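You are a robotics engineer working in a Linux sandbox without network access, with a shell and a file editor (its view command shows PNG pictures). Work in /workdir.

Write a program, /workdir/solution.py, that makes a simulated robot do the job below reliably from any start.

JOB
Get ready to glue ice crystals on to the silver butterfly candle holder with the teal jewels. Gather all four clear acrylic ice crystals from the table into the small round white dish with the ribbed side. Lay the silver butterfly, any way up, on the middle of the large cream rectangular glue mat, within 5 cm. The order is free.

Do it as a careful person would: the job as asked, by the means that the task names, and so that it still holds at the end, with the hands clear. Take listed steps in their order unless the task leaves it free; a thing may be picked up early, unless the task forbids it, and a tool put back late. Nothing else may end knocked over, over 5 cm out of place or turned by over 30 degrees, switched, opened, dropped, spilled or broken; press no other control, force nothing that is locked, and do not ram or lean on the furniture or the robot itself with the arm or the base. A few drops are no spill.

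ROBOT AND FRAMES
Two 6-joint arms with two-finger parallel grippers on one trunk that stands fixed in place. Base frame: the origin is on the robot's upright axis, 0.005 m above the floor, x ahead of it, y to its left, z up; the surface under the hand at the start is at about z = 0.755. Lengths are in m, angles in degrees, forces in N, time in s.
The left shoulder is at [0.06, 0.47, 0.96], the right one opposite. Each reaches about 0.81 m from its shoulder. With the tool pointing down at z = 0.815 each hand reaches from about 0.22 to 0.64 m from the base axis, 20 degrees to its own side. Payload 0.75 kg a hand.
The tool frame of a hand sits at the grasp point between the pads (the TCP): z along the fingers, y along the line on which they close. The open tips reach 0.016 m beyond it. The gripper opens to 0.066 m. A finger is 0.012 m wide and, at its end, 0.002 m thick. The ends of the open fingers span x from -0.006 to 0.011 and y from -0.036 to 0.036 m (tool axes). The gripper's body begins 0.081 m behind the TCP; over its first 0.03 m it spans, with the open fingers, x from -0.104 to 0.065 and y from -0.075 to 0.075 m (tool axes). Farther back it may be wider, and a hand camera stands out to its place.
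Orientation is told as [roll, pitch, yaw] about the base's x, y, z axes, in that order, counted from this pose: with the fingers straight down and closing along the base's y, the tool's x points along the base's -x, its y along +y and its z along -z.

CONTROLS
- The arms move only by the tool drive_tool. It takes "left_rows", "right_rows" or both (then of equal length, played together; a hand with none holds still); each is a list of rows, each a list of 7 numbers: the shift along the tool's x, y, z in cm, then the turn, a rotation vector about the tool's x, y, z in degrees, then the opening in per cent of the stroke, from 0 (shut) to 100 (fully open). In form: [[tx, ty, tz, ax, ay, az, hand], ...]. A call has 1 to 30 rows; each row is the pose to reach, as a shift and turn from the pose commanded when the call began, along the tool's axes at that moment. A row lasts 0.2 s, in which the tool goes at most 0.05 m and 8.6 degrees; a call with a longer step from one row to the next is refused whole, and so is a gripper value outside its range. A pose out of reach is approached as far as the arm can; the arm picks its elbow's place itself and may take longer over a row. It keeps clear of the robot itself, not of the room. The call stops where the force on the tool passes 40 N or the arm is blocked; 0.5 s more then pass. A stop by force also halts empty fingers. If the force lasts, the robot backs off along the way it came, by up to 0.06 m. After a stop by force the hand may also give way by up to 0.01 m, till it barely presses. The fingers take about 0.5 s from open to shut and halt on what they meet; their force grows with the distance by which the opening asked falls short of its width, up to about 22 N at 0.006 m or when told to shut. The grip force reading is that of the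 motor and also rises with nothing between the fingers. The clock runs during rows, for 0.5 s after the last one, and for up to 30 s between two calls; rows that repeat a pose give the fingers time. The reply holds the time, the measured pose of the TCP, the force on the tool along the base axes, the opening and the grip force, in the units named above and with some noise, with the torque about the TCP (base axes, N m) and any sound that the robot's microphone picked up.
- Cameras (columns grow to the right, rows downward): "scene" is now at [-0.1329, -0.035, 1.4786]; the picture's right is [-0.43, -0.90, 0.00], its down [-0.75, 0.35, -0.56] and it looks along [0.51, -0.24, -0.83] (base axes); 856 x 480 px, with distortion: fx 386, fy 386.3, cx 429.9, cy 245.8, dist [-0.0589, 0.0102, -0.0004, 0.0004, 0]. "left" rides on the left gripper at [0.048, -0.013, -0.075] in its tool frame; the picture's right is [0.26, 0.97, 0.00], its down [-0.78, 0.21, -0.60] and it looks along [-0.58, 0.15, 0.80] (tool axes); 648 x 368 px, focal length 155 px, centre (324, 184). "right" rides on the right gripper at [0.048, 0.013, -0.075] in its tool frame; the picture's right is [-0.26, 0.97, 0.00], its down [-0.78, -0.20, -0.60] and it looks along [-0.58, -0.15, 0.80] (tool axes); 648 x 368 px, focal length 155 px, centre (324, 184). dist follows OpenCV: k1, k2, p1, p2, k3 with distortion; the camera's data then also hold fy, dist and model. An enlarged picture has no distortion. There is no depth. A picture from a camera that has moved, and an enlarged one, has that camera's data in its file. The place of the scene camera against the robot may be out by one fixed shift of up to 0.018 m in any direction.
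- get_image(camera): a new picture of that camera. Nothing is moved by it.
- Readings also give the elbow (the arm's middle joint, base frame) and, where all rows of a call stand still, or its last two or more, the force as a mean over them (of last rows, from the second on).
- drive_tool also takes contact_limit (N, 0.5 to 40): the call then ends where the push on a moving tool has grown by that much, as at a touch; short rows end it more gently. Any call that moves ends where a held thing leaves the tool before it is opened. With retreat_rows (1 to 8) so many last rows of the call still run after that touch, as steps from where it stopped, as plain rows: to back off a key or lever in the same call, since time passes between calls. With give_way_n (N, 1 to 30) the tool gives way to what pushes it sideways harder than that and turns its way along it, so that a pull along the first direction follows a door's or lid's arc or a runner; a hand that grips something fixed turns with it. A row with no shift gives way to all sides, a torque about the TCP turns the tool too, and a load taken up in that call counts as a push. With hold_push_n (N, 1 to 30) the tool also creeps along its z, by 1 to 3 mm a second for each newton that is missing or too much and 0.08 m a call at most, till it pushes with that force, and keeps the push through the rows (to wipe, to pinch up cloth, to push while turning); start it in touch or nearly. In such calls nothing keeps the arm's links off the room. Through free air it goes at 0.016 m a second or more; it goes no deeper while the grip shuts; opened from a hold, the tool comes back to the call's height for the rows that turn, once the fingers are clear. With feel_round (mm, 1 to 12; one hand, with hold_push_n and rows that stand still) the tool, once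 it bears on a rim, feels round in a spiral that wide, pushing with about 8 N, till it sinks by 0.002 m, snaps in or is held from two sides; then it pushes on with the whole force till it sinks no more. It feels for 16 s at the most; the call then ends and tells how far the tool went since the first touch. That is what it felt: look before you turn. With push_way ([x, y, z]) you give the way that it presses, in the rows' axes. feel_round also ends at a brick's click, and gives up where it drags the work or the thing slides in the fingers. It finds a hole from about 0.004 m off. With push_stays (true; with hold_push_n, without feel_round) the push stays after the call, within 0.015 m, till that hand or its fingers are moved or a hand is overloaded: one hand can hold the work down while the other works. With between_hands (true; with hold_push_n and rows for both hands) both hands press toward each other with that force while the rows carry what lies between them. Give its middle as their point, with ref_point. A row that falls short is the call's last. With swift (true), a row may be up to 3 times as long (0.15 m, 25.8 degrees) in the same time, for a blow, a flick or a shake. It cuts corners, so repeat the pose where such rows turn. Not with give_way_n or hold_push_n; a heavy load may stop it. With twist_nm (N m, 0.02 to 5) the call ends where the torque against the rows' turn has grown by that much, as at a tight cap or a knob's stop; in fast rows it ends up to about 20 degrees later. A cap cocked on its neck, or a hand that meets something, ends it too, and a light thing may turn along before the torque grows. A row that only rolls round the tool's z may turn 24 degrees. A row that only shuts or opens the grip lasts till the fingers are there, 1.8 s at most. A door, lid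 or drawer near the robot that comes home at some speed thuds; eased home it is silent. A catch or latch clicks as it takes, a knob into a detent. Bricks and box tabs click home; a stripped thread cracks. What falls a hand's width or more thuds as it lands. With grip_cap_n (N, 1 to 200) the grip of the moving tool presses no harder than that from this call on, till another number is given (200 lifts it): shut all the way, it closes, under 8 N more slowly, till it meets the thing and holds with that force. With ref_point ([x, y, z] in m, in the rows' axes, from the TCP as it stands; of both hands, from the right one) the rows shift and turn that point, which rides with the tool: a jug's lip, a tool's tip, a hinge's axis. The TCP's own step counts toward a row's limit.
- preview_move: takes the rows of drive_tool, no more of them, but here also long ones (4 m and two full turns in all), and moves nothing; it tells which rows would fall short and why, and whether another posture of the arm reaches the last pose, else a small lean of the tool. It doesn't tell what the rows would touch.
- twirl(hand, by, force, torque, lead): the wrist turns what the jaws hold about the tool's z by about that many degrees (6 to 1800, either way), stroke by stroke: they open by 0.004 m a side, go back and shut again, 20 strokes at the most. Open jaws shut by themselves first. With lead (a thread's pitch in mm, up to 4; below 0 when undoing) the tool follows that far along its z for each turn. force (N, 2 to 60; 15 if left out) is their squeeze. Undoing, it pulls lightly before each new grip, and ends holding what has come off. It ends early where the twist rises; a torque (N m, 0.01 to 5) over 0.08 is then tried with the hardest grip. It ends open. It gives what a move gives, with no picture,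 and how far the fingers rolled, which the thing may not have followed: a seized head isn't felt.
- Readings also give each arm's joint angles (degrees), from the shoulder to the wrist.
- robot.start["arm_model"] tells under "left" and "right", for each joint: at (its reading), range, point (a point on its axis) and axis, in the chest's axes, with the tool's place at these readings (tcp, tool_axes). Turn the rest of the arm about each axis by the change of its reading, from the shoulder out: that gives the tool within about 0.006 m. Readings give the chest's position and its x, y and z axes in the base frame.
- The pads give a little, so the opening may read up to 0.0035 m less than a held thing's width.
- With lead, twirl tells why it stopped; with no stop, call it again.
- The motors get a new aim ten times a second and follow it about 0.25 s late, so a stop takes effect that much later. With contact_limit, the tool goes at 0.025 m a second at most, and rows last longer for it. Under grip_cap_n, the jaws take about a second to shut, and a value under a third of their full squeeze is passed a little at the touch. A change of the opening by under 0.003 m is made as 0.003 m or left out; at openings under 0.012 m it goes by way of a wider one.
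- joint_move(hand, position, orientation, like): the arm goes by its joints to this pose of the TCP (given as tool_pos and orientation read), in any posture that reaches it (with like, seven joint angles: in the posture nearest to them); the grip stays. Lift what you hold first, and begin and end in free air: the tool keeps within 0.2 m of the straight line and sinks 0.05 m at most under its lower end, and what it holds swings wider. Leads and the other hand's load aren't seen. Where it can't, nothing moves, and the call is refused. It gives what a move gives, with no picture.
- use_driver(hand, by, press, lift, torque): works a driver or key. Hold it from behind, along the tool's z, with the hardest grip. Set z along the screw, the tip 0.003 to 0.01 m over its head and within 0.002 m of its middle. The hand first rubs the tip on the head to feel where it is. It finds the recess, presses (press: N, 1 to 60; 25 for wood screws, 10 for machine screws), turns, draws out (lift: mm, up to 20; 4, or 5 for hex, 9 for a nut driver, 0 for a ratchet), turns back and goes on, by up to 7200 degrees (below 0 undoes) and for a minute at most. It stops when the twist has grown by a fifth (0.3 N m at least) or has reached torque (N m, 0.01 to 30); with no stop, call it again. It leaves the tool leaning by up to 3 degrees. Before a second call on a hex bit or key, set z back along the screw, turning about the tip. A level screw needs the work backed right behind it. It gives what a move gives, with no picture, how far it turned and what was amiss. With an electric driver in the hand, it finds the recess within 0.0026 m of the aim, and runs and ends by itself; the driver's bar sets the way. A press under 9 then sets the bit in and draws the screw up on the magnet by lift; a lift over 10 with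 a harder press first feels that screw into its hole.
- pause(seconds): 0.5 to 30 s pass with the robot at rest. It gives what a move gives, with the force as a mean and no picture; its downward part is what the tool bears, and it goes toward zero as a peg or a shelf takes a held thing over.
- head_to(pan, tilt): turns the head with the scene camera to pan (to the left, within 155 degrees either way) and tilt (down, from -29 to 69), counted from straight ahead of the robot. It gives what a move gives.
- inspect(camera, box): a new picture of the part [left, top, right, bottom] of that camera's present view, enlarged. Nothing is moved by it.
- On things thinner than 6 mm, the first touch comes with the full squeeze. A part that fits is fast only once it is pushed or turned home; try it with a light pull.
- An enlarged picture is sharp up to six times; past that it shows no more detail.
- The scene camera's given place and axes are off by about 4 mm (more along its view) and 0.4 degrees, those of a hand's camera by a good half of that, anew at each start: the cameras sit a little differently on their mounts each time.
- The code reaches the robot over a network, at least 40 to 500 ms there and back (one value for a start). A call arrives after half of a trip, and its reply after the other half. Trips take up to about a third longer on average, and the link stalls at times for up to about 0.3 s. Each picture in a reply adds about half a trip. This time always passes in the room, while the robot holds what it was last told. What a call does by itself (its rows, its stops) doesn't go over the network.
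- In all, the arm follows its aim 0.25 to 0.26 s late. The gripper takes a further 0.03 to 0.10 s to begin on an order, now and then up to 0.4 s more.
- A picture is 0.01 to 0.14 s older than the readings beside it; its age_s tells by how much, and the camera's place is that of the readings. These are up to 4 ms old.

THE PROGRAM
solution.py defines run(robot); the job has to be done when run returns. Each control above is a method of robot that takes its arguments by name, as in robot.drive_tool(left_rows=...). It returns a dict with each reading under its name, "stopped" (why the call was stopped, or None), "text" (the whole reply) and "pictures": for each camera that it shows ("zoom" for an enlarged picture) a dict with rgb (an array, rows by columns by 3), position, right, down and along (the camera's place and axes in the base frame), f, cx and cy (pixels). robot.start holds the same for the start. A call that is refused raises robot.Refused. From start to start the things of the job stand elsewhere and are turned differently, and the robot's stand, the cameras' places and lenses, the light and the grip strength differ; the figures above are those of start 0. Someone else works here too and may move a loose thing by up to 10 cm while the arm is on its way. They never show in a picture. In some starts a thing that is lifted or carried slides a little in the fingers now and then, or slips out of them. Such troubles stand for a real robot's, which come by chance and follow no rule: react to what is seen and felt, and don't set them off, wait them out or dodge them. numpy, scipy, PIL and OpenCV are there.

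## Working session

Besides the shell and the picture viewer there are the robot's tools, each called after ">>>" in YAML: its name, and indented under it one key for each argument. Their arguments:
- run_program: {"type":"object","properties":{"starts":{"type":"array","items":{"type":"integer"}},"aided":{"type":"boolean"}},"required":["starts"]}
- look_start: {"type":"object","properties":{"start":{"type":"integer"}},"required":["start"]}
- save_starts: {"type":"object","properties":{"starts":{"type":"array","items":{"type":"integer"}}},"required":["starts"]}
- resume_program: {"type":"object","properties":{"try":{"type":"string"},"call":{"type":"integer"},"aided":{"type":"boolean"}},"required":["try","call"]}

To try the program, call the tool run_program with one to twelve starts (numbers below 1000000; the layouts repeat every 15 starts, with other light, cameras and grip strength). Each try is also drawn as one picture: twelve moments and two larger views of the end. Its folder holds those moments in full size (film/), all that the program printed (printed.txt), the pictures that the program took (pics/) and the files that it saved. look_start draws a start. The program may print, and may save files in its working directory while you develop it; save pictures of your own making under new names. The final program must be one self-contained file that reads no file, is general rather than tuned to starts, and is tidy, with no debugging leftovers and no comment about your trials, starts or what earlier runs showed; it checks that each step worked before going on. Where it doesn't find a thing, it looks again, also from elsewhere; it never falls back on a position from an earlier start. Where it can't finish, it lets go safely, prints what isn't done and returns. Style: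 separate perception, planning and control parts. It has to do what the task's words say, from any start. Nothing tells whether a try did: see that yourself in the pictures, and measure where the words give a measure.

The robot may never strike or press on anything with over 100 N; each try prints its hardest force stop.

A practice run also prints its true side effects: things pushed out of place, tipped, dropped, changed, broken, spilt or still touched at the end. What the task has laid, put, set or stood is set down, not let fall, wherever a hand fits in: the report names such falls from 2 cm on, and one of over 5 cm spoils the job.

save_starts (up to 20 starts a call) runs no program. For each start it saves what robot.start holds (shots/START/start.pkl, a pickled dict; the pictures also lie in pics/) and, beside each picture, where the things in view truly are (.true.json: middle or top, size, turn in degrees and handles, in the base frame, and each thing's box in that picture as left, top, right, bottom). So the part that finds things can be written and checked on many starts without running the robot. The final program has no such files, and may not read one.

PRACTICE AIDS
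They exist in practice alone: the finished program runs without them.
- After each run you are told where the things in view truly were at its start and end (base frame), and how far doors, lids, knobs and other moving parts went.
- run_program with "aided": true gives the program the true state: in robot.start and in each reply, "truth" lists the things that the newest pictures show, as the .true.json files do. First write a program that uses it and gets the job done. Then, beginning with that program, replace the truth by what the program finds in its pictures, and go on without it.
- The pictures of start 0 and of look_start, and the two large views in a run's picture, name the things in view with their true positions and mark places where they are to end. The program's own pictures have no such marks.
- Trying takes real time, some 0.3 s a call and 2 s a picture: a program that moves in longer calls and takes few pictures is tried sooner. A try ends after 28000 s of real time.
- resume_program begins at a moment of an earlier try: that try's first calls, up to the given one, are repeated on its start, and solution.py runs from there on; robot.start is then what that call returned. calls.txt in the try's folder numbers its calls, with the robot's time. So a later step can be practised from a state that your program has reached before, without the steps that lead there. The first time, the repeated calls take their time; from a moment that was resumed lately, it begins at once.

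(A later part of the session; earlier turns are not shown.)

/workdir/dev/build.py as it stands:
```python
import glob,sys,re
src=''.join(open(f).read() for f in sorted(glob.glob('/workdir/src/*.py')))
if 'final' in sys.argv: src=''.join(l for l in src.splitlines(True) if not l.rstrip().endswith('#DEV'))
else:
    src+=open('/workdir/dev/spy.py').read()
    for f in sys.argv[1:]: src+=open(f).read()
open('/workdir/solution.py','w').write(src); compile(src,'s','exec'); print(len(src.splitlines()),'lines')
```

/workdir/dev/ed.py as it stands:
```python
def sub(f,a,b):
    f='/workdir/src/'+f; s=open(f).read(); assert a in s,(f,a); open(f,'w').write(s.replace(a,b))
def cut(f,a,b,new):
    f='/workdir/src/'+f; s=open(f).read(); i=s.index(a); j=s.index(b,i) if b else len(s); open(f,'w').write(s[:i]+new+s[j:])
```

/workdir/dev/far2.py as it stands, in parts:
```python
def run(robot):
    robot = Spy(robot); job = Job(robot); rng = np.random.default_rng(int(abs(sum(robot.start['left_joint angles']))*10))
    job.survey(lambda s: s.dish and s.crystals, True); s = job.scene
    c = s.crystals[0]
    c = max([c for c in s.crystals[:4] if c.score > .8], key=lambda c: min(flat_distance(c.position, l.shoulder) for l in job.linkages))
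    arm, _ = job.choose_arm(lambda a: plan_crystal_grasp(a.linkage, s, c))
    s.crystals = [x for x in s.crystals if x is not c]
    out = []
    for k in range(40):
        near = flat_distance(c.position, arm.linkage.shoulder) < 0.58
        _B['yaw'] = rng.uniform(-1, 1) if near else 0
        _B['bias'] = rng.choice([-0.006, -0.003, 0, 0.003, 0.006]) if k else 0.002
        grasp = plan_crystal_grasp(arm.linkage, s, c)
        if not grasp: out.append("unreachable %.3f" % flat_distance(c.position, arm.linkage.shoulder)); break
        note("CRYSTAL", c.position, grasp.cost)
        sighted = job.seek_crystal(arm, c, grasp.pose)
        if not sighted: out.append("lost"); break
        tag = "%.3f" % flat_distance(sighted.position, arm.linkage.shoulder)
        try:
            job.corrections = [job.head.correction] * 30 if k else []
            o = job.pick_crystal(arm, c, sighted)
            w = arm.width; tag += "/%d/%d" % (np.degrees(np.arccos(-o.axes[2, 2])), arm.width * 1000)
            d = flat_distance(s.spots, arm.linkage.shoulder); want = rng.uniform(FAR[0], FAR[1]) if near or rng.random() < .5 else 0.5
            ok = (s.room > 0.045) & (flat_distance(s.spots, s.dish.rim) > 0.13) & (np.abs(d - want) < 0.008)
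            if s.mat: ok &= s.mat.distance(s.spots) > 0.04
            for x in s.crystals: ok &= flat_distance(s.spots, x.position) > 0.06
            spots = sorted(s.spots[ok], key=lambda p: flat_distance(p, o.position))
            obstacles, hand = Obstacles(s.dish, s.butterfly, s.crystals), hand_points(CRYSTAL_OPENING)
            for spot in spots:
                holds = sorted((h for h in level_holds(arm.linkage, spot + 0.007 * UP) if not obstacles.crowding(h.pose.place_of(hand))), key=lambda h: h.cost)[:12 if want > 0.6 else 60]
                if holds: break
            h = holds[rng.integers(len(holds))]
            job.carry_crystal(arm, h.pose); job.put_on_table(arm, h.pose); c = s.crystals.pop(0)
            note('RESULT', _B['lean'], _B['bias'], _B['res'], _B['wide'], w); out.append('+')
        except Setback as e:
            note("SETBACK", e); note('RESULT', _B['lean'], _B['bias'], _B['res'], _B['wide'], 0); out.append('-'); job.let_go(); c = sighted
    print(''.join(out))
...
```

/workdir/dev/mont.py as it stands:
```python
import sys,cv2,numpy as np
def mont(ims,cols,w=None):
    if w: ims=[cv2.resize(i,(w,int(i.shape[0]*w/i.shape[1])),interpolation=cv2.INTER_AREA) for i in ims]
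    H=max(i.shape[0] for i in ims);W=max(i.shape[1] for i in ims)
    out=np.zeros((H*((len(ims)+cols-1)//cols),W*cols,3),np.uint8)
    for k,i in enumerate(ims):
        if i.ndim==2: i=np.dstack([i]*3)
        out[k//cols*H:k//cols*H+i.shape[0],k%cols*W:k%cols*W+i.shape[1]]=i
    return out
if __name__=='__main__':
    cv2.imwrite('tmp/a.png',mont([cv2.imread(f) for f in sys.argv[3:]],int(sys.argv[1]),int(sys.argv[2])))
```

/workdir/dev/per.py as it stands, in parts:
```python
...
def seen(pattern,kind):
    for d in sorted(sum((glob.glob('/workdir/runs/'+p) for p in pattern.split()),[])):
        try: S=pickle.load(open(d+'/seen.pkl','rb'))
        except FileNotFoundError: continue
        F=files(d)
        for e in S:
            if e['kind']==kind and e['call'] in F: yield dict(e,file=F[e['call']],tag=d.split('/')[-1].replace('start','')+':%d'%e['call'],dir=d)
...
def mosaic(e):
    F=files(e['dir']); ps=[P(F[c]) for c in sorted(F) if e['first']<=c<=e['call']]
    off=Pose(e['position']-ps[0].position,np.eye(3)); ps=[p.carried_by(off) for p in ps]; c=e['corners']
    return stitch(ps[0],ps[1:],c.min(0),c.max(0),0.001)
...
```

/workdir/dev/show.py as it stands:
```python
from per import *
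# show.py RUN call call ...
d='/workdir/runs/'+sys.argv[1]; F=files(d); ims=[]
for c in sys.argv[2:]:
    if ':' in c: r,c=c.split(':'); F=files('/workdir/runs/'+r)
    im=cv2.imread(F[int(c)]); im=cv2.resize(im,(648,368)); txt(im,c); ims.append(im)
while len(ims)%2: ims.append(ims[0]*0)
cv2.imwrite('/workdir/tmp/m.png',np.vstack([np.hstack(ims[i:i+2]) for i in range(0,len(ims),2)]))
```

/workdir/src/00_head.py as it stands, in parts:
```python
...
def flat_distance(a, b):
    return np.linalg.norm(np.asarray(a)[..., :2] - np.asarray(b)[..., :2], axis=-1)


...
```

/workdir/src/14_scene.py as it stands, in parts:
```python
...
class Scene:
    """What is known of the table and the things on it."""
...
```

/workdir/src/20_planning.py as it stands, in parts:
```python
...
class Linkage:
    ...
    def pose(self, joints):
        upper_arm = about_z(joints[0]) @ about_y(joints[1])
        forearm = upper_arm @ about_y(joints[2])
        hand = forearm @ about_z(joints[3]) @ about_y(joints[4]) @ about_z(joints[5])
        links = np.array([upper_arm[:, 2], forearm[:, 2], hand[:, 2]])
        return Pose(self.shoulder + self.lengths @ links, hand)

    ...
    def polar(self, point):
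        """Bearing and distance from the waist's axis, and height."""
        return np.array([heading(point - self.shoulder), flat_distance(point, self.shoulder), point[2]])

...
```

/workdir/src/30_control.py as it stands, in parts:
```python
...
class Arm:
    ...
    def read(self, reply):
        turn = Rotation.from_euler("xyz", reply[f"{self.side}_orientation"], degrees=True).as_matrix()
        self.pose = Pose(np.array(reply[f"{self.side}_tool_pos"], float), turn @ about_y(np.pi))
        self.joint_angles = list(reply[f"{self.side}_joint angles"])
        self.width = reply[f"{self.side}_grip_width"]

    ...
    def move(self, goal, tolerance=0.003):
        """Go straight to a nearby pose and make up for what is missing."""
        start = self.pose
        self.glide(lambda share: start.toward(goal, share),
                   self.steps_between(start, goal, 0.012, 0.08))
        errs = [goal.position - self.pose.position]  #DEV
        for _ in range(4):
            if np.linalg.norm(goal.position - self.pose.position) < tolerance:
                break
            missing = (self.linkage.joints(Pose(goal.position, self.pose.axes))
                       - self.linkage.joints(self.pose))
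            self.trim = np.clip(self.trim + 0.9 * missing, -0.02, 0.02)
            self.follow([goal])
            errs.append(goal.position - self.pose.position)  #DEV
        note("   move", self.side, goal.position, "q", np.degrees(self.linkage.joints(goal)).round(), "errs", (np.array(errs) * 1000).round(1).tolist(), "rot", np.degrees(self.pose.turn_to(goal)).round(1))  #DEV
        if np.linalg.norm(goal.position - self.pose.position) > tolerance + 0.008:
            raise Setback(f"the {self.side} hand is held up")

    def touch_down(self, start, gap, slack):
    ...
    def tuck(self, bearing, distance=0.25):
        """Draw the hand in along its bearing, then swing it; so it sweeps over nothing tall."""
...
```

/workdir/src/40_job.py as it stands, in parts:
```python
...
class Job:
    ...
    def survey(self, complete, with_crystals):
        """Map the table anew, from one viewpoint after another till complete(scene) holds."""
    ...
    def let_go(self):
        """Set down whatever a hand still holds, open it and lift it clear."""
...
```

>>> run_program:
  starts: [11,71,0,1,2]
  aided: true

```text
start 11: the program crashed; ended at 78 s after 41 calls; force stops 0; side effects: ice is still touched; picture: runs/030_start11/film.png
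truly, at the start (base frame, m): acrylic ice crystal middle [0.745, -0.498, 0.768], turned -178.0 degrees; bead dish top [0.574, -0.506, 0.769], turned 68.0 degrees; acrylic ice crystal middle [0.667, -0.469, 0.768], turned 145.0 degrees; acrylic ice crystal middle [0.547, -0.397, 0.768], turned -117.0 degrees; acrylic ice crystal middle [0.46, -0.538, 0.768], turned 131.0 degrees; jewelled butterfly candle holder middle [0.744, -0.716, 0.779], turned 114.0 degrees; silicone glue mat middle [0.426, -0.788, 0.762], turned 172.0 degrees
truly, at the end (base frame, m): acrylic ice crystal middle [0.746, -0.501, 0.768], turned -177.0 degrees; acrylic ice crystal middle [0.667, -0.469, 0.768], turned 145.0 degrees; acrylic ice crystal middle [0.547, -0.397, 0.768], turned -117.0 degrees; acrylic ice crystal middle [0.46, -0.538, 0.768], turned 131.0 degrees; jewelled butterfly candle holder middle [0.744, -0.716, 0.779], turned 114.0 degrees; silicone glue mat middle [0.426, -0.788, 0.762], turned 172.0 degrees; tweezers middle [0.817, -0.548, 0.765], turned -33.0 degrees; tweezers leg middle [0.815, -0.54, 0.765], turned to -0.0 degrees (shut 0.0, open 4.0); three-stone rhinestone strip middle [0.77, -0.596, 0.762], turned 81.0 degrees; three-stone rhinestone strip middle [0.776, -0.596, 0.762], turned 65.0 degrees; three-stone rhinestone strip middle [0.764, -0.609, 0.762], turned 72.0 degrees; wax gem picker middle [0.85, -0.528, 0.764], turned -44.0 degrees; three-stone rhinestone strip middle [0.769, -0.61, 0.762], turned 69.0 degrees; three-stone rhinestone strip middle [0.775, -0.612, 0.762], turned 65.0 degrees; three-stone rhinestone strip middle [0.778, -0.618, 0.762], turned 66.0 degrees; four-stone rhinestone strip middle [0.756, -0.626, 0.762], turned 66.0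 degrees
truly, parts that move: tweezers leg turns from 0 (shut) to 4 (open) degrees: -0 at the start, -0 to -0 on the way, -0 at the end
Traceback (most recent call last):
  File "solution.py", line 1820, in run
    h = holds[rng.integers(len(holds))]
        ^^^^^
UnboundLocalError: cannot access local variable 'holds' where it is not associated with a value

start 71: the program crashed; ended at 75 s after 45 calls; force stops 0; side effects: ice is still touched; picture: runs/030_start71/film.png
truly, at the start (base frame, m): acrylic ice crystal middle [0.745, -0.498, 0.771], turned -178.0 degrees; acrylic ice crystal middle [0.667, -0.469, 0.771], turned 145.0 degrees; acrylic ice crystal middle [0.547, -0.397, 0.771], turned -117.0 degrees; acrylic ice crystal middle [0.46, -0.538, 0.771], turned 131.0 degrees; jewelled butterfly candle holder middle [0.744, -0.716, 0.783], turned 114.0 degrees; silicone glue mat middle [0.426, -0.788, 0.765], turned 172.0 degrees; bead dish middle [0.574, -0.506, 0.787], turned 68.0 degrees
truly, at the end (base frame, m): acrylic ice crystal middle [0.747, -0.5, 0.772], turned -176.0 degrees; acrylic ice crystal middle [0.667, -0.469, 0.771], turned 145.0 degrees; acrylic ice crystal middle [0.547, -0.397, 0.771], turned -117.0 degrees; acrylic ice crystal middle [0.46, -0.538, 0.771], turned 131.0 degrees; jewelled butterfly candle holder middle [0.744, -0.716, 0.783], turned 114.0 degrees; silicone glue mat middle [0.426, -0.788, 0.765], turned 172.0 degrees; tweezers middle [0.817, -0.548, 0.769], turned -33.0 degrees; tweezers leg middle [0.815, -0.54, 0.769], turned to -0.0 degrees (shut 0.0, open 4.0); three-stone rhinestone strip middle [0.77, -0.596, 0.766], turned 81.0 degrees; three-stone rhinestone strip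 middle [0.776, -0.596, 0.766], turned 65.0 degrees; wax gem picker middle [0.85, -0.528, 0.768], turned -44.0 degrees; three-stone rhinestone strip middle [0.764, -0.609, 0.766], turned 72.0 degrees; three-stone rhinestone strip middle [0.769, -0.61, 0.766], turned 69.0 degrees; three-stone rhinestone strip middle [0.775, -0.612, 0.766], turned 65.0 degrees; four-stone rhinestone strip middle [0.756, -0.626, 0.766], turned 66.0 degrees; four-stone rhinestone strip middle [0.762, -0.627, 0.766], turned 68.0 degrees
truly, parts that move: tweezers leg turns from 0 (shut) to 4 (open) degrees: -0 at the start, -0 to -0 on the way, -0 at the end
Traceback (most recent call last):
  File "solution.py", line 1820, in run
    h = holds[rng.integers(len(holds))]
        ^^^^^
UnboundLocalError: cannot access local variable 'holds' where it is not associated with a value

start 0: the program crashed; ended at 82 s after 43 calls; force stops 0; side effects: ice is still touched; picture: runs/030_start0/film.png
truly, at the start (base frame, m): acrylic ice crystal middle [0.442, 0.069, 0.763], turned 81.0 degrees; bead dish top [0.443, -0.153, 0.763], turned -157.0 degrees; acrylic ice crystal middle [0.5, 0.061, 0.763], turned -176.0 degrees; acrylic ice crystal middle [0.337, -0.121, 0.763], turned 134.0 degrees; acrylic ice crystal middle [0.258, -0.129, 0.763], turned -57.0 degrees; jewelled butterfly candle holder middle [0.618, -0.186, 0.774], turned 147.0 degrees; silicone glue mat middle [0.33, -0.382, 0.756], turned -83.0 degrees; bead dish middle [0.443, -0.153, 0.778], turned -157.0 degrees; hot glue stick middle [0.575, -0.56, 0.867], turned -97.0 degrees; tweezers leg middle [0.581, 0.0, 0.76], turned to -0.0 degrees (shut 0.0, open 4.0); tweezers middle [0.587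, -0.005, 0.76], turned 0.0 degrees; seven-stone rhinestone strip middle [0.564, 0.111, 0.757], turned -93.0 degrees; wax gem picker middle [0.604, 0.029, 0.759], turned -11.0 degrees; seven-stone rhinestone strip middle [0.584, 0.11, 0.757], turned -93.0 degrees; glue gun trigger middle [0.57, -0.6, 0.832], slid to -0.0 (shut 0.0, open 0.008); cordless glue gun middle [0.568, -0.618, 0.819], turned -97.0 degrees
truly, at the end (base frame, m): acrylic ice crystal middle [0.442, 0.069, 0.763], turned 81.0 degrees; bead dish top [0.443, -0.153, 0.763], turned -157.0 degrees; acrylic ice crystal middle [0.5, 0.06, 0.763], turned -176.0 degrees; acrylic ice crystal middle [0.337, -0.121, 0.763], turned 134.0 degrees; acrylic ice crystal middle [0.258, -0.129, 0.763], turned -57.0 degrees; jewelled butterfly candle holder middle [0.618, -0.186, 0.774], turned 147.0 degrees; silicone glue mat middle [0.33, -0.382, 0.756], turned -83.0 degrees; wax gem picker middle [0.604, 0.029, 0.759], turned -11.0 degrees; spare rhinestone sheet middle [0.614, 0.109, 0.756], turned -93.0 degrees; large rhinestone sheet middle [0.616, -0.088, 0.756], turned -79.0 degrees; teaspoon middle [0.633, 0.192, 0.762], turned -9.0 degrees; bead dish middle [0.443, -0.153, 0.778], turned -157.0 degrees; gem tray middle [0.737, -0.001, 0.76], turned -97.0 degrees; gift card middle [0.602, 0.306, 0.756], turned -94.0 degrees; rubber stamp middle [0.721, 0.252, 0.788], turned -87.0 degrees; kitchen scale tare button middle [0.853, 0.101, 0.774], slid to -0.0 (shut 0.0, open 0.002)
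truly, parts that move: tweezers leg turns from 0 (shut) to 4 (open) degrees: -0 at the start, -0 to -0 on the way, -0 at the end; glue gun trigger slides from 0 (shut) to 8 (open) mm: -0 at the start, -0 to -0 on the way, -0 at the end; kitchen scale tare button slides from 0 (shut) to 2 (open) mm: -0 at the start, -0 to -0 on the way, -0 at the end
Traceback (most recent call last):
  File "solution.py", line 1820, in run
    h = holds[rng.integers(len(holds))]
        ^^^^^
UnboundLocalError: cannot access local variable 'holds' where it is not associated with a value

start 1: the program ran to its end; ended at 193 s after 95 calls; force stops 0; side effects: none; picture: runs/030_start1/film.png
truly, at the start (base frame, m): acrylic ice crystal middle [0.421, 0.298, 0.761], turned 3.0 degrees; bead dish top [0.417, 0.167, 0.762], turned -88.0 degrees; acrylic ice crystal middle [0.331, 0.376, 0.761], turned -34.0 degrees; acrylic ice crystal middle [0.276, 0.225, 0.761], turned -35.0 degrees; acrylic ice crystal middle [0.279, 0.138, 0.761], turned -152.0 degrees; jewelled butterfly candle holder middle [0.612, 0.132, 0.772], turned 152.0 degrees; silicone glue mat middle [0.341, -0.084, 0.754], turned 109.0 degrees; bead dish middle [0.417, 0.167, 0.777], turned -88.0 degrees; hot glue stick middle [0.602, -0.245, 0.865], turned -92.0 degrees; seven-stone rhinestone strip middle [0.531, 0.423, 0.755], turned -88.0 degrees; hot glue stick middle [0.645, -0.122, 0.757], turned -92.0 degrees; seven-stone rhinestone strip middle [0.551, 0.423, 0.755], turned -88.0 degrees; cordless glue gun middle [0.6, -0.303, 0.818], turned -92.0 degrees; tweezers leg middle [0.558, 0.314, 0.758], turned to -0.0 degrees (shut 0.0, open 4.0); spare rhinestone sheet middle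 [0.581, 0.425, 0.754], turned -88.0 degrees; wax gem picker middle [0.579, 0.345, 0.757], turned -6.0 degrees
truly, at the end (base frame, m): acrylic ice crystal middle [0.477, 0.783, 0.761], turned 47.0 degrees; bead dish top [0.417, 0.167, 0.762], turned -88.0 degrees; acrylic ice crystal middle [0.331, 0.376, 0.761], turned -34.0 degrees; acrylic ice crystal middle [0.276, 0.225, 0.761], turned -35.0 degrees; acrylic ice crystal middle [0.279, 0.138, 0.761], turned -152.0 degrees; jewelled butterfly candle holder middle [0.612, 0.132, 0.772], turned 152.0 degrees; silicone glue mat middle [0.341, -0.084, 0.754], turned 109.0 degrees; bead dish middle [0.417, 0.167, 0.777], turned -88.0 degrees; hot glue stick middle [0.645, -0.122, 0.757], turned -92.0 degrees; large rhinestone sheet middle [0.601, 0.229, 0.754], turned -74.0 degrees; hot glue stick middle [0.695, -0.124, 0.757], turned -92.0 degrees; hot glue stick middle [0.602, -0.245, 0.865], turned -92.0 degrees; tweezers middle [0.565, 0.309, 0.758], turned 5.0 degrees; tweezers leg middle [0.558, 0.314, 0.758], turned to -0.0 degrees (shut 0.0, open 4.0); cordless glue gun middle [0.6, -0.303, 0.818], turned -92.0 degrees; glue gun trigger middle [0.6, -0.285, 0.83], slid to -0.0 (shut 0.0, open 0.008)
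truly, parts that move: tweezers leg turns from 0 (shut) to 4 (open) degrees: -0 at the start, -0 to -0 on the way, -0 at the end; glue gun trigger slides from 0 (shut) to 8 (open) mm: -0 at the start, -0 to -0 on the way, -0 at the end
+-lost

start 2: the program ran to its end; ended at 1243 s after 1087 calls; force stops 0; side effects: none; picture: runs/030_start2/film.png
truly, at the start (base frame, m): acrylic ice crystal middle [0.309, 0.682, 0.771], turned -170.0 degrees; acrylic ice crystal middle [0.273, 0.77, 0.771], turned -118.0 degrees; acrylic ice crystal middle [0.405, 0.526, 0.771], turned -143.0 degrees; acrylic ice crystal middle [0.327, 0.563, 0.771], turned 32.0 degrees; jewelled butterfly candle holder middle [0.631, 0.721, 0.782], turned -160.0 degrees; silicone glue mat middle [0.616, 0.36, 0.765], turned 116.0 degrees; bead dish middle [0.516, 0.589, 0.787], turned -48.0 degrees
truly, at the end (base frame, m): acrylic ice crystal middle [0.309, 0.682, 0.771], turned -170.0 degrees; acrylic ice crystal middle [0.273, 0.77, 0.771], turned -118.0 degrees; acrylic ice crystal middle [0.643, 0.559, 0.771], turned 108.0 degrees; acrylic ice crystal middle [0.327, 0.563, 0.771], turned 32.0 degrees; jewelled butterfly candle holder middle [0.631, 0.721, 0.782], turned -160.0 degrees; silicone glue mat middle [0.616, 0.36, 0.765], turned 116.0 degrees; hot glue stick middle [0.841, 0.573, 0.767], turned -44.0 degrees; bead dish middle [0.516, 0.589, 0.787], turned -48.0 degrees; hot glue stick middle [0.876, 0.609, 0.767], turned -44.0 degrees; hot glue stick middle [0.901, 0.458, 0.875], turned -44.0 degrees; large rhinestone sheet middle [0.552, 0.779, 0.764], turned -27.0 degrees; cordless glue gun middle [0.943, 0.417, 0.828], turned -44.0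 degrees; glue gun trigger middle [0.929, 0.43, 0.84], slid to -0.0 (shut 0.0, open 0.008); short candle glass middle [0.884, 0.797, 0.796], turned -44.0 degrees; crystal tray middle [0.748, 0.886, 0.774], turned -44.0 degrees; wax gem picker middle [0.453, 0.842, 0.767], turned 42.0 degrees
truly, parts that move: glue gun trigger slides from 0 (shut) to 8 (open) mm: -0 at the start, -0 to -0 on the way, -0 at the end
++-+++-----+-+-+----+--------------lost
```

```bash
cd /workdir && grep -h -E "RESULT|SETBACK" runs/030_start1/log.txt runs/030_start2/log.txt | sed 's/the commanded.*//; s/stopped in row//; s/the left arm stopped//' | cut -c1-75 | awk '/SETBACK/{s=$4" "$5" "$6" "$7" "$8;next}{print $1,$4,$5,$6,$7,$8,s; s=""}'
```

```text
[58 0.0 0.002 0.0002 0.0235 0.02 
[89 36.0 -0.006 -0.0008 0.0233 0 : 2 (left hand): the
[54 0.0 0.002 -0.0003 0.0206 0.021 
[87 24.0 -0.003 -0.0025 0.0211 0.0164 
[110 30.0 -0.006 -0.002 0.0211 0 the fingers missed a crystal
[141 30.0 -0.003 -0.0007 0.021 0.0206 
[171 24.0 0.003 -0.0021 0.0206 0.0199 
[201 24.0 -0.006 -0.0009 0.0207 0.0196 
[220 30.0 -0.006 0.0014 0.0206 0 the fingers missed a crystal
[240 30.0 0.0 -0.0008 0.0217 0 : 5 (left hand): the
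[261 30.0 0.006 -0.0008 0.0217 0 the left hand is held
[293 30.0 0.006 0.0006 0.0209 0 the fingers missed a crystal
[335 24.0 -0.003 0.0038 0.021 0 the fingers missed a crystal
[384 24.0 -0.006 0.0018 0.021 0.021 
[413 36.0 -0.003 0.0016 0.0206 0 : 2 (left hand): the
[462 30.0 -0.003 0.0035 0.0211 0.0192 
[492 24.0 0.003 0.0018 0.0207 0 the fingers missed a crystal
[532 24.0 -0.003 -0.0023 0.0214 0.0136 
[557 30.0 0.003 0.0003 0.021 0 the fingers missed a crystal
[580 24.0 0.0 -0.0005 0.0214 0 the fingers missed a crystal
[620 24.0 0.003 0.0004 0.0214 0 the fingers missed a crystal
[644 24.0 0.003 0.0009 0.0214 0 the fingers missed a crystal
[683 24.0 -0.003 -0.0009 0.0208 0.0133 
[713 30.0 0.006 -0.0003 0.0218 0 the fingers missed a crystal
[739 30.0 -0.006 -0.0003 0.0218 0 the left hand is held
[763 30.0 -0.003 0.0017 0.0218 0 the fingers missed a crystal
[794 36.0 0.006 0.0028 0.0214 0 the fingers missed a crystal
[828 36.0 0.0 0.002 0.021 0 the fingers missed a crystal
[852 30.0 0.0 0.0008 0.0211 0 the fingers missed a crystal
[875 30.0 0.0 0.0008 0.0211 0 the left hand is held
[903 30.0 -0.006 -0.0004 0.0206 0 the fingers missed a crystal
[937 30.0 0.0 -0.0004 0.0206 0 the left hand is held
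[959 30.0 0.006 -0.0004 0.0206 0 the left hand is held
[989 30.0 0.003 -0.0004 0.0206 0 the left hand is held
[1014 30.0 0.006 -0.0004 0.0206 0 the left hand is held
[1037 30.0 0.003 -0.0004 0.0206 0 the left hand is held
[1078 30.0 0.003 0.0018 0.0206 0 the left hand is held
```

```bash
cd /workdir && awk -F'[][ ]+' '($2>=222 && $2<=240) || ($2>=560 && $2<=580) || ($2>=856 && $2<=875)' runs/030_start2/log.txt | grep -v mount | sed 's/ out .*//; s/ rot .*//' | cut -c1-210; grep "crystal \[" runs/030_start2/log.txt | awk -F'[][ ]+' '($2>=95 && $2<=110)||($2>=228 && $2<=240) || ($2>=566 && $2<=580) || ($2>=840 && $2<=875){printf "%s ",$2}'
```

```text
[223 284]    move left [0.681  0.5556 0.8632] q [10. 54. 56. -9. 41. 18.] errs [[0.7, 0.7, 2.3]]
[224 284]   crystal [0.7066 0.5545 0.7672] [ 9.5 -0.8  0. ] 1.01 [-2. -0. -4.]
[225 287]    move left [0.6973 0.5513 0.8382] q [ 7. 59. 52.  0. 39. -0.] errs [[-0.4, -0.5, 0.0]]
[226 287]   crystal [0.7161 0.5537 0.7672] [-0.1  1.3  0. ] 1.10 [-2.  1. -4.]
[227 289]    move left [0.7131 0.5546 0.7962] q [ 7. 67. 46. -0. 38.  0.] errs [[0.1, -0.2, 1.6]]
[232 294]    touch 0.004 [ 5.   5.2  3.3  0.5 -0.1] [0.7138 0.5552 0.7807]
[233 294]   crystal [0.716  0.555  0.7671] [-0.6  3.   0. ] 0.76 [-3.  4. -4.]
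[236 297]    move left [0.7151 0.5579 0.7822] q [ 8. 68. 44. -0. 37.  1.] errs [[0.1, 1.1, 1.4], [0.6, -1.3, 1.6], [0.6, 0.3, 0.2]]
[237 297]   crystal [0.7155 0.558  0.7671] [ 0.3 -0.3  0. ] 0.60 [-2.  4. -4.]
[238 300]    shut 0.0206
[238 300]  align [-0.0042  0.0033  0.0051] 0.7601 [-0.0133  0.0001  0.0051]
[239 302]    move left [0.6995 0.5553 0.8381] q [ 8. 60. 50. -0. 40.  1.] errs [[0.9, -0.3, -1.2]]
[240 304] STOPPED drive_tool stopped in row 5 (left hand): the held thing left the tool; the commanded pose is now the measured one [1.1, 0.4, 0.1] [0.3, 1.5, 0.9]
[240 304] SETBACK the left arm stopped: stopped in row 5 (left hand): the held thing left the tool; the commanded pose is now the measured one
[240 304] RESULT 30.0 0.0 -0.0008 0.0217 0
[561 669]    move left [0.6752 0.5706 0.8634] q [ 11.  53.  58. -10.  40.  18.] errs [[-2.2, 0.4, -11.3], [-1.8, 0.7, -5.5]]
[562 669]   crystal [0.7009 0.5701 0.7674] [-12.6   3.1   0. ] 0.89 [ 2.  0. -4.]
[563 671]    move left [0.674  0.5759 0.8386] q [ 13.  59.  49. -12.  50.  30.] errs [[-2.4, -2.6, -6.5]]
[564 671]   crystal [0.6882 0.5732 0.7674] [ 2.2 -1.3  0. ] 0.87 [ 4. -1. -4.]
[569 678]    move left [0.6887 0.5723 0.7966] q [ 12.  66.  44. -12.  48.  29.] errs [[-3.4, 0.2, -6.2], [-4.4, 0.1, -9.2], [-4.8, 0.8, -9.1], [-2.6, 0.7, -6.4], [-2.4, -0.1, -6.0]]
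[572 681]    touch 0.0038 [-1.  -0.1 -1.1] [0.6942 0.5741 0.8048]
[573 681]   crystal [0.6904 0.5719 0.7694] [-1.1  2.7  0. ] 0.49 [ 3.  2. -2.]
[577 685]    move left [0.6896 0.5746 0.8064] q [ 12.  66.  43. -12.  49.  29.] errs [[0.4, 0.7, 3.4], [1.5, 1.0, 3.6], [-1.0, -0.6, -2.6], [0.1, -0.2, 0.8]]
[578 685]   crystal [0.6893 0.5747 0.7694] [ 0.3 -0.3  0. ] 0.66 [ 4.  1. -2.]
[579 689]    shut 0.0
[580 690]    open 0.046 0.0462
[580 690] SETBACK the fingers missed a crystal
[580 690] RESULT 24.0 0.0 -0.0005 0.0214 0
[856 998]    move left [0.6873 0.5894 0.8636] q [13. 56. 51. -9. 43. 17.] errs [[-1.5, 1.9, -17.6], [-1.3, 0.0, -5.2]]
[857 998]   crystal [0.713  0.5896 0.7675] [-1.1 -2.2  0. ] 0.84 [ 2.  1. -6.]
[858 1000]    move left [0.6929 0.5873 0.8386] q [12. 60. 51. -9. 41. 18.] errs [[-1.0, 0.3, -2.5]]
[859 1000]   crystal [0.7119 0.5873 0.7675] [1.2 2.3 0. ] 0.97 [ 3.  4. -6.]
[863 1005]    move left [0.7102 0.5896 0.7966] q [12. 68. 43. -9. 40. 18.] errs [[-1.0, 1.8, -2.4], [-1.1, 1.8, -2.1], [-0.8, 1.2, -1.9], [-0.5, 0.3, -1.7]]
[869 1011]    touch 0.004 [2.6 5.3 3.3 3.9 1.3 0.3] [0.7118 0.5909 0.7816]
[870 1011]   crystal [0.7131 0.5896 0.7678] [3.4 3.9 0. ] 0.47 [ 7.  8. -6.]
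[875 1016]    move left [0.7161 0.5936 0.7832] q [13. 71. 40. -9. 40. 18.] errs [[-1.6, -0.4, -0.3], [-3.0, -0.8, -4.0], [-3.0, -2.0, -7.5], [-3.1, -2.0, -7.7], [-4.0, -1.4, -8.8]]
[875 1016] SETBACK the left hand is held up
[875 1016] RESULT 30.0 0.0 0.0008 0.0211 0
102 108 233 237 573 578 844 850 857 859 870 
```

```bash
cd /workdir && grep -c TEXT runs/030_start2/log.txt; grep TEXT runs/030_start2/log.txt | cut -c1-250 | head -5; awk -F'[][ ]+' '($2>=241 && $2<=293)' runs/030_start2/log.txt | grep -E "move|touch|SETB" | cut -c1-230;  awk -F'[][ ]+' '($2>=856 && $2<=880)' runs/030_start2/log.txt | grep -o "rot .*"; cd dev; python3 show.py 030_start2 237 573 850 870 && python3 -c "
import cv2; im=cv2.imread('/workdir/tmp/m.png'); cv2.imwrite('/workdir/tmp/m.png',cv2.resize(im,None,fx=.6,fy=.6))"
```

```text
0
[246 312]    move left [0.6906 0.5505 0.8632] q [ 7. 55. 53.  0. 41. -0.] errs [[-1.3, -0.9, -16.8], [-1.6, 0.9, -8.7], [-0.8, 0.4, -4.6]] rot [ 0.1  1.2 -0.2]
[248 314]    move left [0.6856 0.559  0.8382] q [ 12.  58.  53. -18.  42.  35.] errs [[1.5, -1.9, 1.3]] rot [0.4 0.5 0.1]
[250 317]    move left [0.7043 0.5568 0.7962] q [ 11.  66.  46. -18.  41.  34.] errs [[0.6, 0.2, 0.3]] rot [0.1 0.2 0.1]
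[255 322]    touch 0.0039 [5.4 3.9 3.1 0.4 0.1] [0.7063 0.5574 0.783 ]
[261 327]    move left [0.7109 0.5577 0.7845] q [ 11.  69.  43. -18.  42.  34.] errs [[-1.5, -1.0, 1.3], [-4.2, 1.2, -7.6], [-3.9, -0.2, -7.8], [-4.1, 0.1, -8.0], [-4.6, -1.7, -9.7]] rot [ 0.2  1.5 -0.4]
[261 327] SETBACK the left hand is held up
[268 335]    move left [0.679  0.5605 0.8632] q [ 12.  55.  54. -17.  44.  34.] errs [[-3.4, 0.7, -16.5], [-3.6, 0.4, -10.8], [-2.9, -0.6, -9.0], [-3.0, 0.7, -7.6], [-3.0, 0.5, -7.5]] rot [-0.   1.8 -0.4]
[270 338]    move left [0.6874 0.555  0.8382] q [ 10.  57.  55. -10.  39.  18.] errs [[-0.7, -1.8, -5.1]] rot [-0.2  1.3 -0. ]
[276 344]    move left [0.7026 0.5571 0.7962] q [ 10.  65.  49. -10.  37.  19.] errs [[-1.4, -2.9, -6.0], [-0.6, -0.6, -2.0], [-1.5, 0.5, -2.6], [-1.6, 0.6, -3.1], [-1.6, 0.6, -3.1]] rot [-0.5  1.  -0.2]
[284 352]    touch 0.0039 [1.3 2.9 1.5 4.3 0.7 6.5 0.2 0.2] [0.7065 0.5574 0.7817]
[290 357]    move left [0.7104 0.5594 0.7833] q [ 10.  68.  46. -10.  38.  19.] errs [[-1.6, 1.0, -3.1], [-1.5, 0.5, -3.4], [-1.1, 0.2, -2.9], [-1.0, -0.7, -2.6], [-1.0, -0.7, -2.6]] rot [-0.4  1.1 -0.2]
[293 363] SETBACK the fingers missed a crystal
rot [-0.2  1.3 -0.5]
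rot [-0.   1.  -0.7]
rot [-0.3  0.7 -0.4]
rot [-0.2  1.6 -0.1]
rot [-0.2  0.8 -0.7]
```

View /workdir/tmp/m.png

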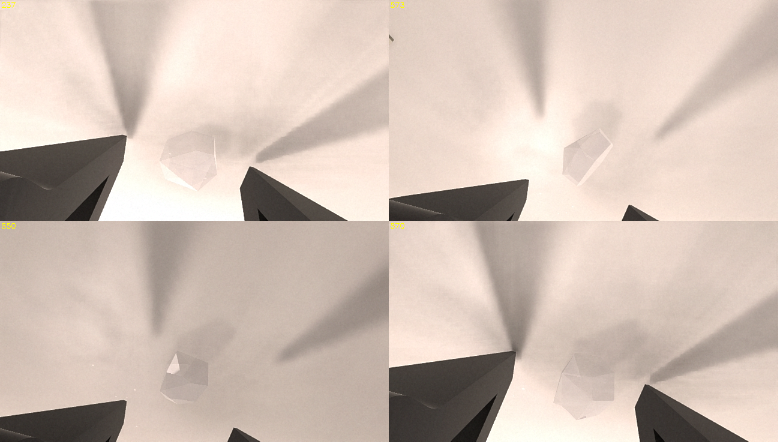

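```bash
cd /workdir/dev && python3 - <<'E'
from ed import *
sub('30_control.py','''tolerance + 0.008:
            raise''','''tolerance + 0.008:
            self.in_step = False
            raise''')
s=open('far2.py').read()
s=s.replace("job.let_go(); c = sighted","job.let_go(); c = sighted; arm.in_step or arm.tuck(arm.linkage.polar(arm.pose.position)[0])")
s=s.replace("[-0.006, -0.003, 0, 0.003, 0.006]","[-0.003, 0, 0.003, 0.006, 0.009]")
s=s.replace("(np.abs(d - want) < 0.008)","(np.abs(d - want) < (0.012 if want > 0.6 else 0.07))").replace("s.room > 0.045","s.room > 0.04")
s=s.replace("job.survey(lambda s: s.dish and s.crystals, True); s = job.scene","job.survey(lambda s: s.dish and s.crystals, True); s = job.scene; print(len(s.spots))")
open('far2.py','w').write(s)
E
cd ..; python3 dev/build.py dev/far2.py; grep -h align runs/030_start11/log.txt runs/030_start0/log.txt; cd dev; python3 - <<'E'
from per import *
for e in seen('030_start11 030_start0','scene'):
    s=Scene(e['table']); s.read(mosaic(e),False); print(len(s.spots),s.mat,s.dish)
    d=flat_distance(s.spots,np.array([.06,-.47])); ok=(s.room>.04)&(flat_distance(s.spots,s.dish.rim)>.13); print(np.histogram(d[ok],np.arange(.4,.75,.02))[0])
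E
```

```text
1844 lines
[41 78]  align [-0.0189  0.0233  0.0066] 0.7616 [-0.0189  0.0233  0.0066]
[43 82]  align [-0.01   -0.0014 -0.0004] 0.7546 [-0.01   -0.0014 -0.0004]
```

```bash
cd /workdir/dev && python3 - <<'E'
s=open('far2.py').read()
s=s.replace(" & (np.abs(d - want) < (0.012 if want > 0.6 else 0.07))"," & (d < 0.69)")
s=s.replace("key=lambda p: flat_distance(p, o.position))","key=lambda p: flat_distance(p, o.position) + 10 * abs(flat_distance(p, arm.linkage.shoulder) - want))")
s=s.replace("; print(len(s.spots))","")
open('far2.py','w').write(s)
E
cd ..; python3 dev/build.py dev/far2.py
```

```text
1844 lines
```

>>> run_program:
  starts: [11,71,2]
  aided: true

```text
start 11: the program ran to its end; ended at 1072 s after 831 calls; force stops 1, the hardest at 54 N; side effects: none; picture: runs/031_start11/film.png
truly, at the start (base frame, m): acrylic ice crystal middle [0.745, -0.498, 0.768], turned -178.0 degrees; bead dish top [0.574, -0.506, 0.769], turned 68.0 degrees; acrylic ice crystal middle [0.667, -0.469, 0.768], turned 145.0 degrees; acrylic ice crystal middle [0.547, -0.397, 0.768], turned -117.0 degrees; acrylic ice crystal middle [0.46, -0.538, 0.768], turned 131.0 degrees; jewelled butterfly candle holder middle [0.744, -0.716, 0.779], turned 114.0 degrees; silicone glue mat middle [0.426, -0.788, 0.762], turned 172.0 degrees
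truly, at the end (base frame, m): acrylic ice crystal middle [0.526, -0.649, 0.768], turned -122.0 degrees; acrylic ice crystal middle [0.667, -0.469, 0.768], turned 145.0 degrees; acrylic ice crystal middle [0.547, -0.397, 0.768], turned -117.0 degrees; acrylic ice crystal middle [0.46, -0.538, 0.768], turned 131.0 degrees; jewelled butterfly candle holder middle [0.744, -0.716, 0.779], turned 114.0 degrees; silicone glue mat middle [0.426, -0.788, 0.762], turned 172.0 degrees; hot glue stick middle [0.613, -0.937, 0.764], turned -130.0 degrees; three-stone rhinestone strip middle [0.719, -0.631, 0.762], turned 176.0 degrees; four-stone rhinestone strip middle [0.748, -0.645, 0.762], turned 66.0 degrees; four-stone rhinestone strip middle [0.754, -0.646, 0.762], turned 64.0 degrees; hot glue stick middle [0.652, -0.969, 0.764], turned -130.0 degrees; four-stone rhinestone strip middle [0.759, -0.648, 0.762], turned 63.0 degrees; four-stone rhinestone strip middle [0.764, -0.65, 0.762], turned 65.0 degrees; four-stone rhinestone strip middle [0.77, -0.651, 0.762], turned 67.0 degrees; four-stone rhinestone strip middle [0.775, -0.652, 0.762], turned 64.0 degrees; three-stone rhinestone strip middle [0.779, -0.657, 0.762], turned 70.0 degrees
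truly, parts that move: tweezers leg turns from 0 (shut) to 4 (open) degrees: -0 at the start, -0 to -0 on the way, -0 at the end
-++-++--+-+--+-++++++++-++++-lost

start 71: the program ran to its end; ended at 1502 s after 1152 calls; force stops 0; side effects: none; picture: runs/031_start71/film.png
truly, at the start (base frame, m): acrylic ice crystal middle [0.745, -0.498, 0.771], turned -178.0 degrees; acrylic ice crystal middle [0.667, -0.469, 0.771], turned 145.0 degrees; acrylic ice crystal middle [0.547, -0.397, 0.771], turned -117.0 degrees; acrylic ice crystal middle [0.46, -0.538, 0.771], turned 131.0 degrees; jewelled butterfly candle holder middle [0.744, -0.716, 0.783], turned 114.0 degrees; silicone glue mat middle [0.426, -0.788, 0.765], turned 172.0 degrees; bead dish middle [0.574, -0.506, 0.787], turned 68.0 degrees
truly, at the end (base frame, m): acrylic ice crystal middle [0.586, -0.819, 0.771], turned -74.0 degrees; bead dish top [0.574, -0.506, 0.772], turned 68.0 degrees; acrylic ice crystal middle [0.667, -0.469, 0.771], turned 145.0 degrees; acrylic ice crystal middle [0.547, -0.397, 0.771], turned -117.0 degrees; acrylic ice crystal middle [0.46, -0.538, 0.771], turned 131.0 degrees; jewelled butterfly candle holder middle [0.744, -0.716, 0.783], turned 114.0 degrees; silicone glue mat middle [0.426, -0.788, 0.765], turned 172.0 degrees; bead dish middle [0.574, -0.506, 0.787], turned 68.0 degrees
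truly, parts that move: tweezers leg turns from 0 (shut) to 4 (open) degrees: -0 at the start, -0 to -0 on the way, -0 at the end
++++++++++++++-++++++++++++-+-+++-+++---

start 2: the program ran to its end; ended at 1598 s after 1244 calls; force stops 0; side effects: none; picture: runs/031_start2/film.png
truly, at the start (base frame, m): acrylic ice crystal middle [0.309, 0.682, 0.771], turned -170.0 degrees; acrylic ice crystal middle [0.273, 0.77, 0.771], turned -118.0 degrees; acrylic ice crystal middle [0.405, 0.526, 0.771], turned -143.0 degrees; acrylic ice crystal middle [0.327, 0.563, 0.771], turned 32.0 degrees; jewelled butterfly candle holder middle [0.631, 0.721, 0.782], turned -160.0 degrees; silicone glue mat middle [0.616, 0.36, 0.765], turned 116.0 degrees; bead dish middle [0.516, 0.589, 0.787], turned -48.0 degrees
truly, at the end (base frame, m): acrylic ice crystal middle [0.309, 0.682, 0.771], turned -170.0 degrees; acrylic ice crystal middle [0.273, 0.77, 0.771], turned -118.0 degrees; acrylic ice crystal middle [0.697, 0.573, 0.771], turned 179.0 degrees; acrylic ice crystal middle [0.327, 0.563, 0.771], turned 32.0 degrees; jewelled butterfly candle holder middle [0.636, 0.722, 0.782], turned -164.0 degrees; silicone glue mat middle [0.616, 0.36, 0.765], turned 116.0 degrees; hot glue stick middle [0.841, 0.573, 0.767], turned -44.0 degrees; bead dish middle [0.516, 0.589, 0.787], turned -48.0 degrees; hot glue stick middle [0.876, 0.609, 0.767], turned -44.0 degrees; large rhinestone sheet middle [0.568, 0.787, 0.764], turned -25.0 degrees; hot glue stick middle [0.901, 0.458, 0.875], turned -44.0 degrees; cordless glue gun middle [0.943, 0.417, 0.828], turned -44.0 degrees; glue gun trigger middle [0.929, 0.43, 0.84], slid to -0.0 (shut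 0.0, open 0.008); short candle glass middle [0.884, 0.797, 0.796], turned -44.0 degrees; crystal tray middle [0.748, 0.886, 0.774], turned -44.0 degrees; wax gem picker middle [0.453, 0.842, 0.767], turned 42.0 degrees
truly, parts that move: glue gun trigger slides from 0 (shut) to 8 (open) mm: -0 at the start, -0 to -0 on the way, -0 at the end; tweezers leg turns from 0 (shut) to 4 (open) degrees: -0 at the start, -0 to -0 on the way, -0 at the end
+++++++++++++++++-+++++++-++++-+++++++++
```

```bash
cd /workdir && cat > dev/res.py <<'E'
import glob,sys,re,numpy as np
R=[]
for f in sorted(glob.glob('/workdir/runs/'+sys.argv[1]+'/log.txt')):
    sb='';sh=[];z=None;t=None
    for l in open(f):
        if 'SETBACK' in l: sb=re.sub(r'the \w+ arm stopped: stopped in|\(\w+ hand\)|; the comm.*','',l.split('SETBACK')[1].strip())
        if ' shut ' in l: sh.append(l.split()[-1])
        if 'RESULT' in l:
            a=list(map(float,l.split('RESULT')[1].split())); R.append(a)
            if not a[4]: print(f.split('/')[-2][9:],l.split()[0],'lean',a[0],'aim %.1f'%(1000*(a[1]+a[2])),'wide',a[3],sh,sb[:60])
            sh=[]
R=np.array(R); aim=1000*(R[:,1]+R[:,2])
for lo,hi in((-30,15),(15,50)):
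    print(lo,hi,[(a,'%d/%d'%((R[m,4]>0).sum(),m.sum())) for a in range(-6,12,2) if (m:=(R[:,0]>lo)&(R[:,0]<=hi)&(aim>=a)&(aim<a+2)).any()])
E
python3 dev/res.py '031_*'; grep -n -B8 "force" runs/031_start11/log.txt | grep -v mount | sed 's/ out .*//' | cut -c1-220 | head -12
```

```text
11 [41 lean 42.0 aim 1.3 wide 0.0232 ['0.0'] the fingers missed a crystal
11 [132 lean 0.0 aim -0.2 wide 0.0206 [] the right hand is held up
11 [211 lean 36.0 aim -2.9 wide 0.0207 ['0.0'] the fingers missed a crystal
11 [230 lean 36.0 aim 8.9 wide 0.0212 []  row 1 : the held thing left the tool
11 [293 lean 0.0 aim 7.2 wide 0.0239 ['0.0'] the fingers missed a crystal
11 [345 lean 36.0 aim 1.2 wide 0.0207 ['0.0'] the fingers missed a crystal
11 [362 lean 36.0 aim 8.5 wide 0.0208 []  row 3 : the held thing left the tool
11 [415 lean 0.0 aim 0.0 wide 0.0253 ['0.0'] the fingers missed a crystal
11 [685 lean 0.0 aim 6.9 wide 0.0231 ['0.0'] the fingers missed a crystal
11 [826 lean 24.0 aim 3.5 wide 0.0206 ['0.0182']  row 1 : the force on the tool passed its limit at 54 N (the
2 [597 lean 0.0 aim 8.7 wide 0.0214 ['0.0'] the fingers missed a crystal
2 [828 lean 24.0 aim -1.5 wide 0.0206 ['0.0182']  row 4 : the held thing left the tool
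2 [981 lean 30.0 aim -3.9 wide 0.0209 ['0.0178']  row 2 : the held thing left the tool
71 [450 lean 0.0 aim -2.6 wide 0.024 ['0.0'] the fingers missed a crystal
71 [835 lean 30.0 aim 9.6 wide 0.0207 ['0.0138']  row 1 : the held thing left the tool
71 [884 lean 0.0 aim 6.7 wide 0.0255 ['0.0'] the fingers missed a crystal
71 [991 lean 36.0 aim -2.1 wide 0.0207 ['0.0'] the fingers missed a crystal
71 [1104 lean 36.0 aim 10.8 wide 0.0209 []  row 1 : the held thing left the tool
71 [1124 lean 30.0 aim 8.0 wide 0.021 ['0.015']  row 5 : the held thing left the tool
71 [1149 lean 24.0 aim 8.1 wide 0.0206 ['0.0162']  row 2 : the held thing left the tool
-30 15 [(-4, '4/5'), (-2, '4/5'), (0, '3/4'), (2, '9/9'), (4, '5/5'), (6, '4/7'), (8, '3/4')]
15 50 [(-6, '3/3'), (-4, '9/12'), (-2, '3/4'), (0, '8/10'), (2, '9/10'), (4, '9/9'), (6, '9/9'), (8, '5/10'), (10, '2/3')]
600-[810 1041]    move right [ 0.619  -0.777   0.7834] q [-29.  66.  46.  -0.  43.   1.] errs [[0.2, 0.3, 0.7]] rot [-0.1 -0.3  0. ]
602-[811 1041]   crystal [ 0.6161 -0.7754  0.7686] [-0.8 -0.3  0. ] 1.02 [-3.  0.  1.]
603-[812 1045]    shut 0.0182
604-[812 1045]  align [-0.0054  0.0015  0.0066] 0.7616 [0.     0.     0.0066]
605-[813 1047]    move right [ 0.6103 -0.7716  0.8396] q [-29.  59.  49.  -0.  48.   1.] errs [[-1.2, 0.7, 0.8]] rot [-0.  -0.2  0. ]
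606-[815 1053]    move right [ 0.5206 -0.6602  0.7936] q [-22.  52.  69.  -0.  59.  70.] errs [[0.3, -0.5, -0.8]] rot [-0.2 -0.1  0.4]
607-[825 1063]    touch 0.003 [1.6 3.2 2.8 2.8 1.9 2.  0.9 1.7 0.7 0.2] [ 0.5234 -0.6597  0.7766]
608:[826 1064] STOPPED drive_tool stopped in row 1 (right hand): the force on the tool passed its limit at 54 N (the readings are from after the stop); the commanded pose is now the measured one [1.4, -0.9, -0.1] [2.9, -
609:[826 1064] SETBACK the right arm stopped: stopped in row 1 (right hand): the force on the tool passed its limit at 54 N (the readings are from after the stop); the commanded pose is now the measured one
```

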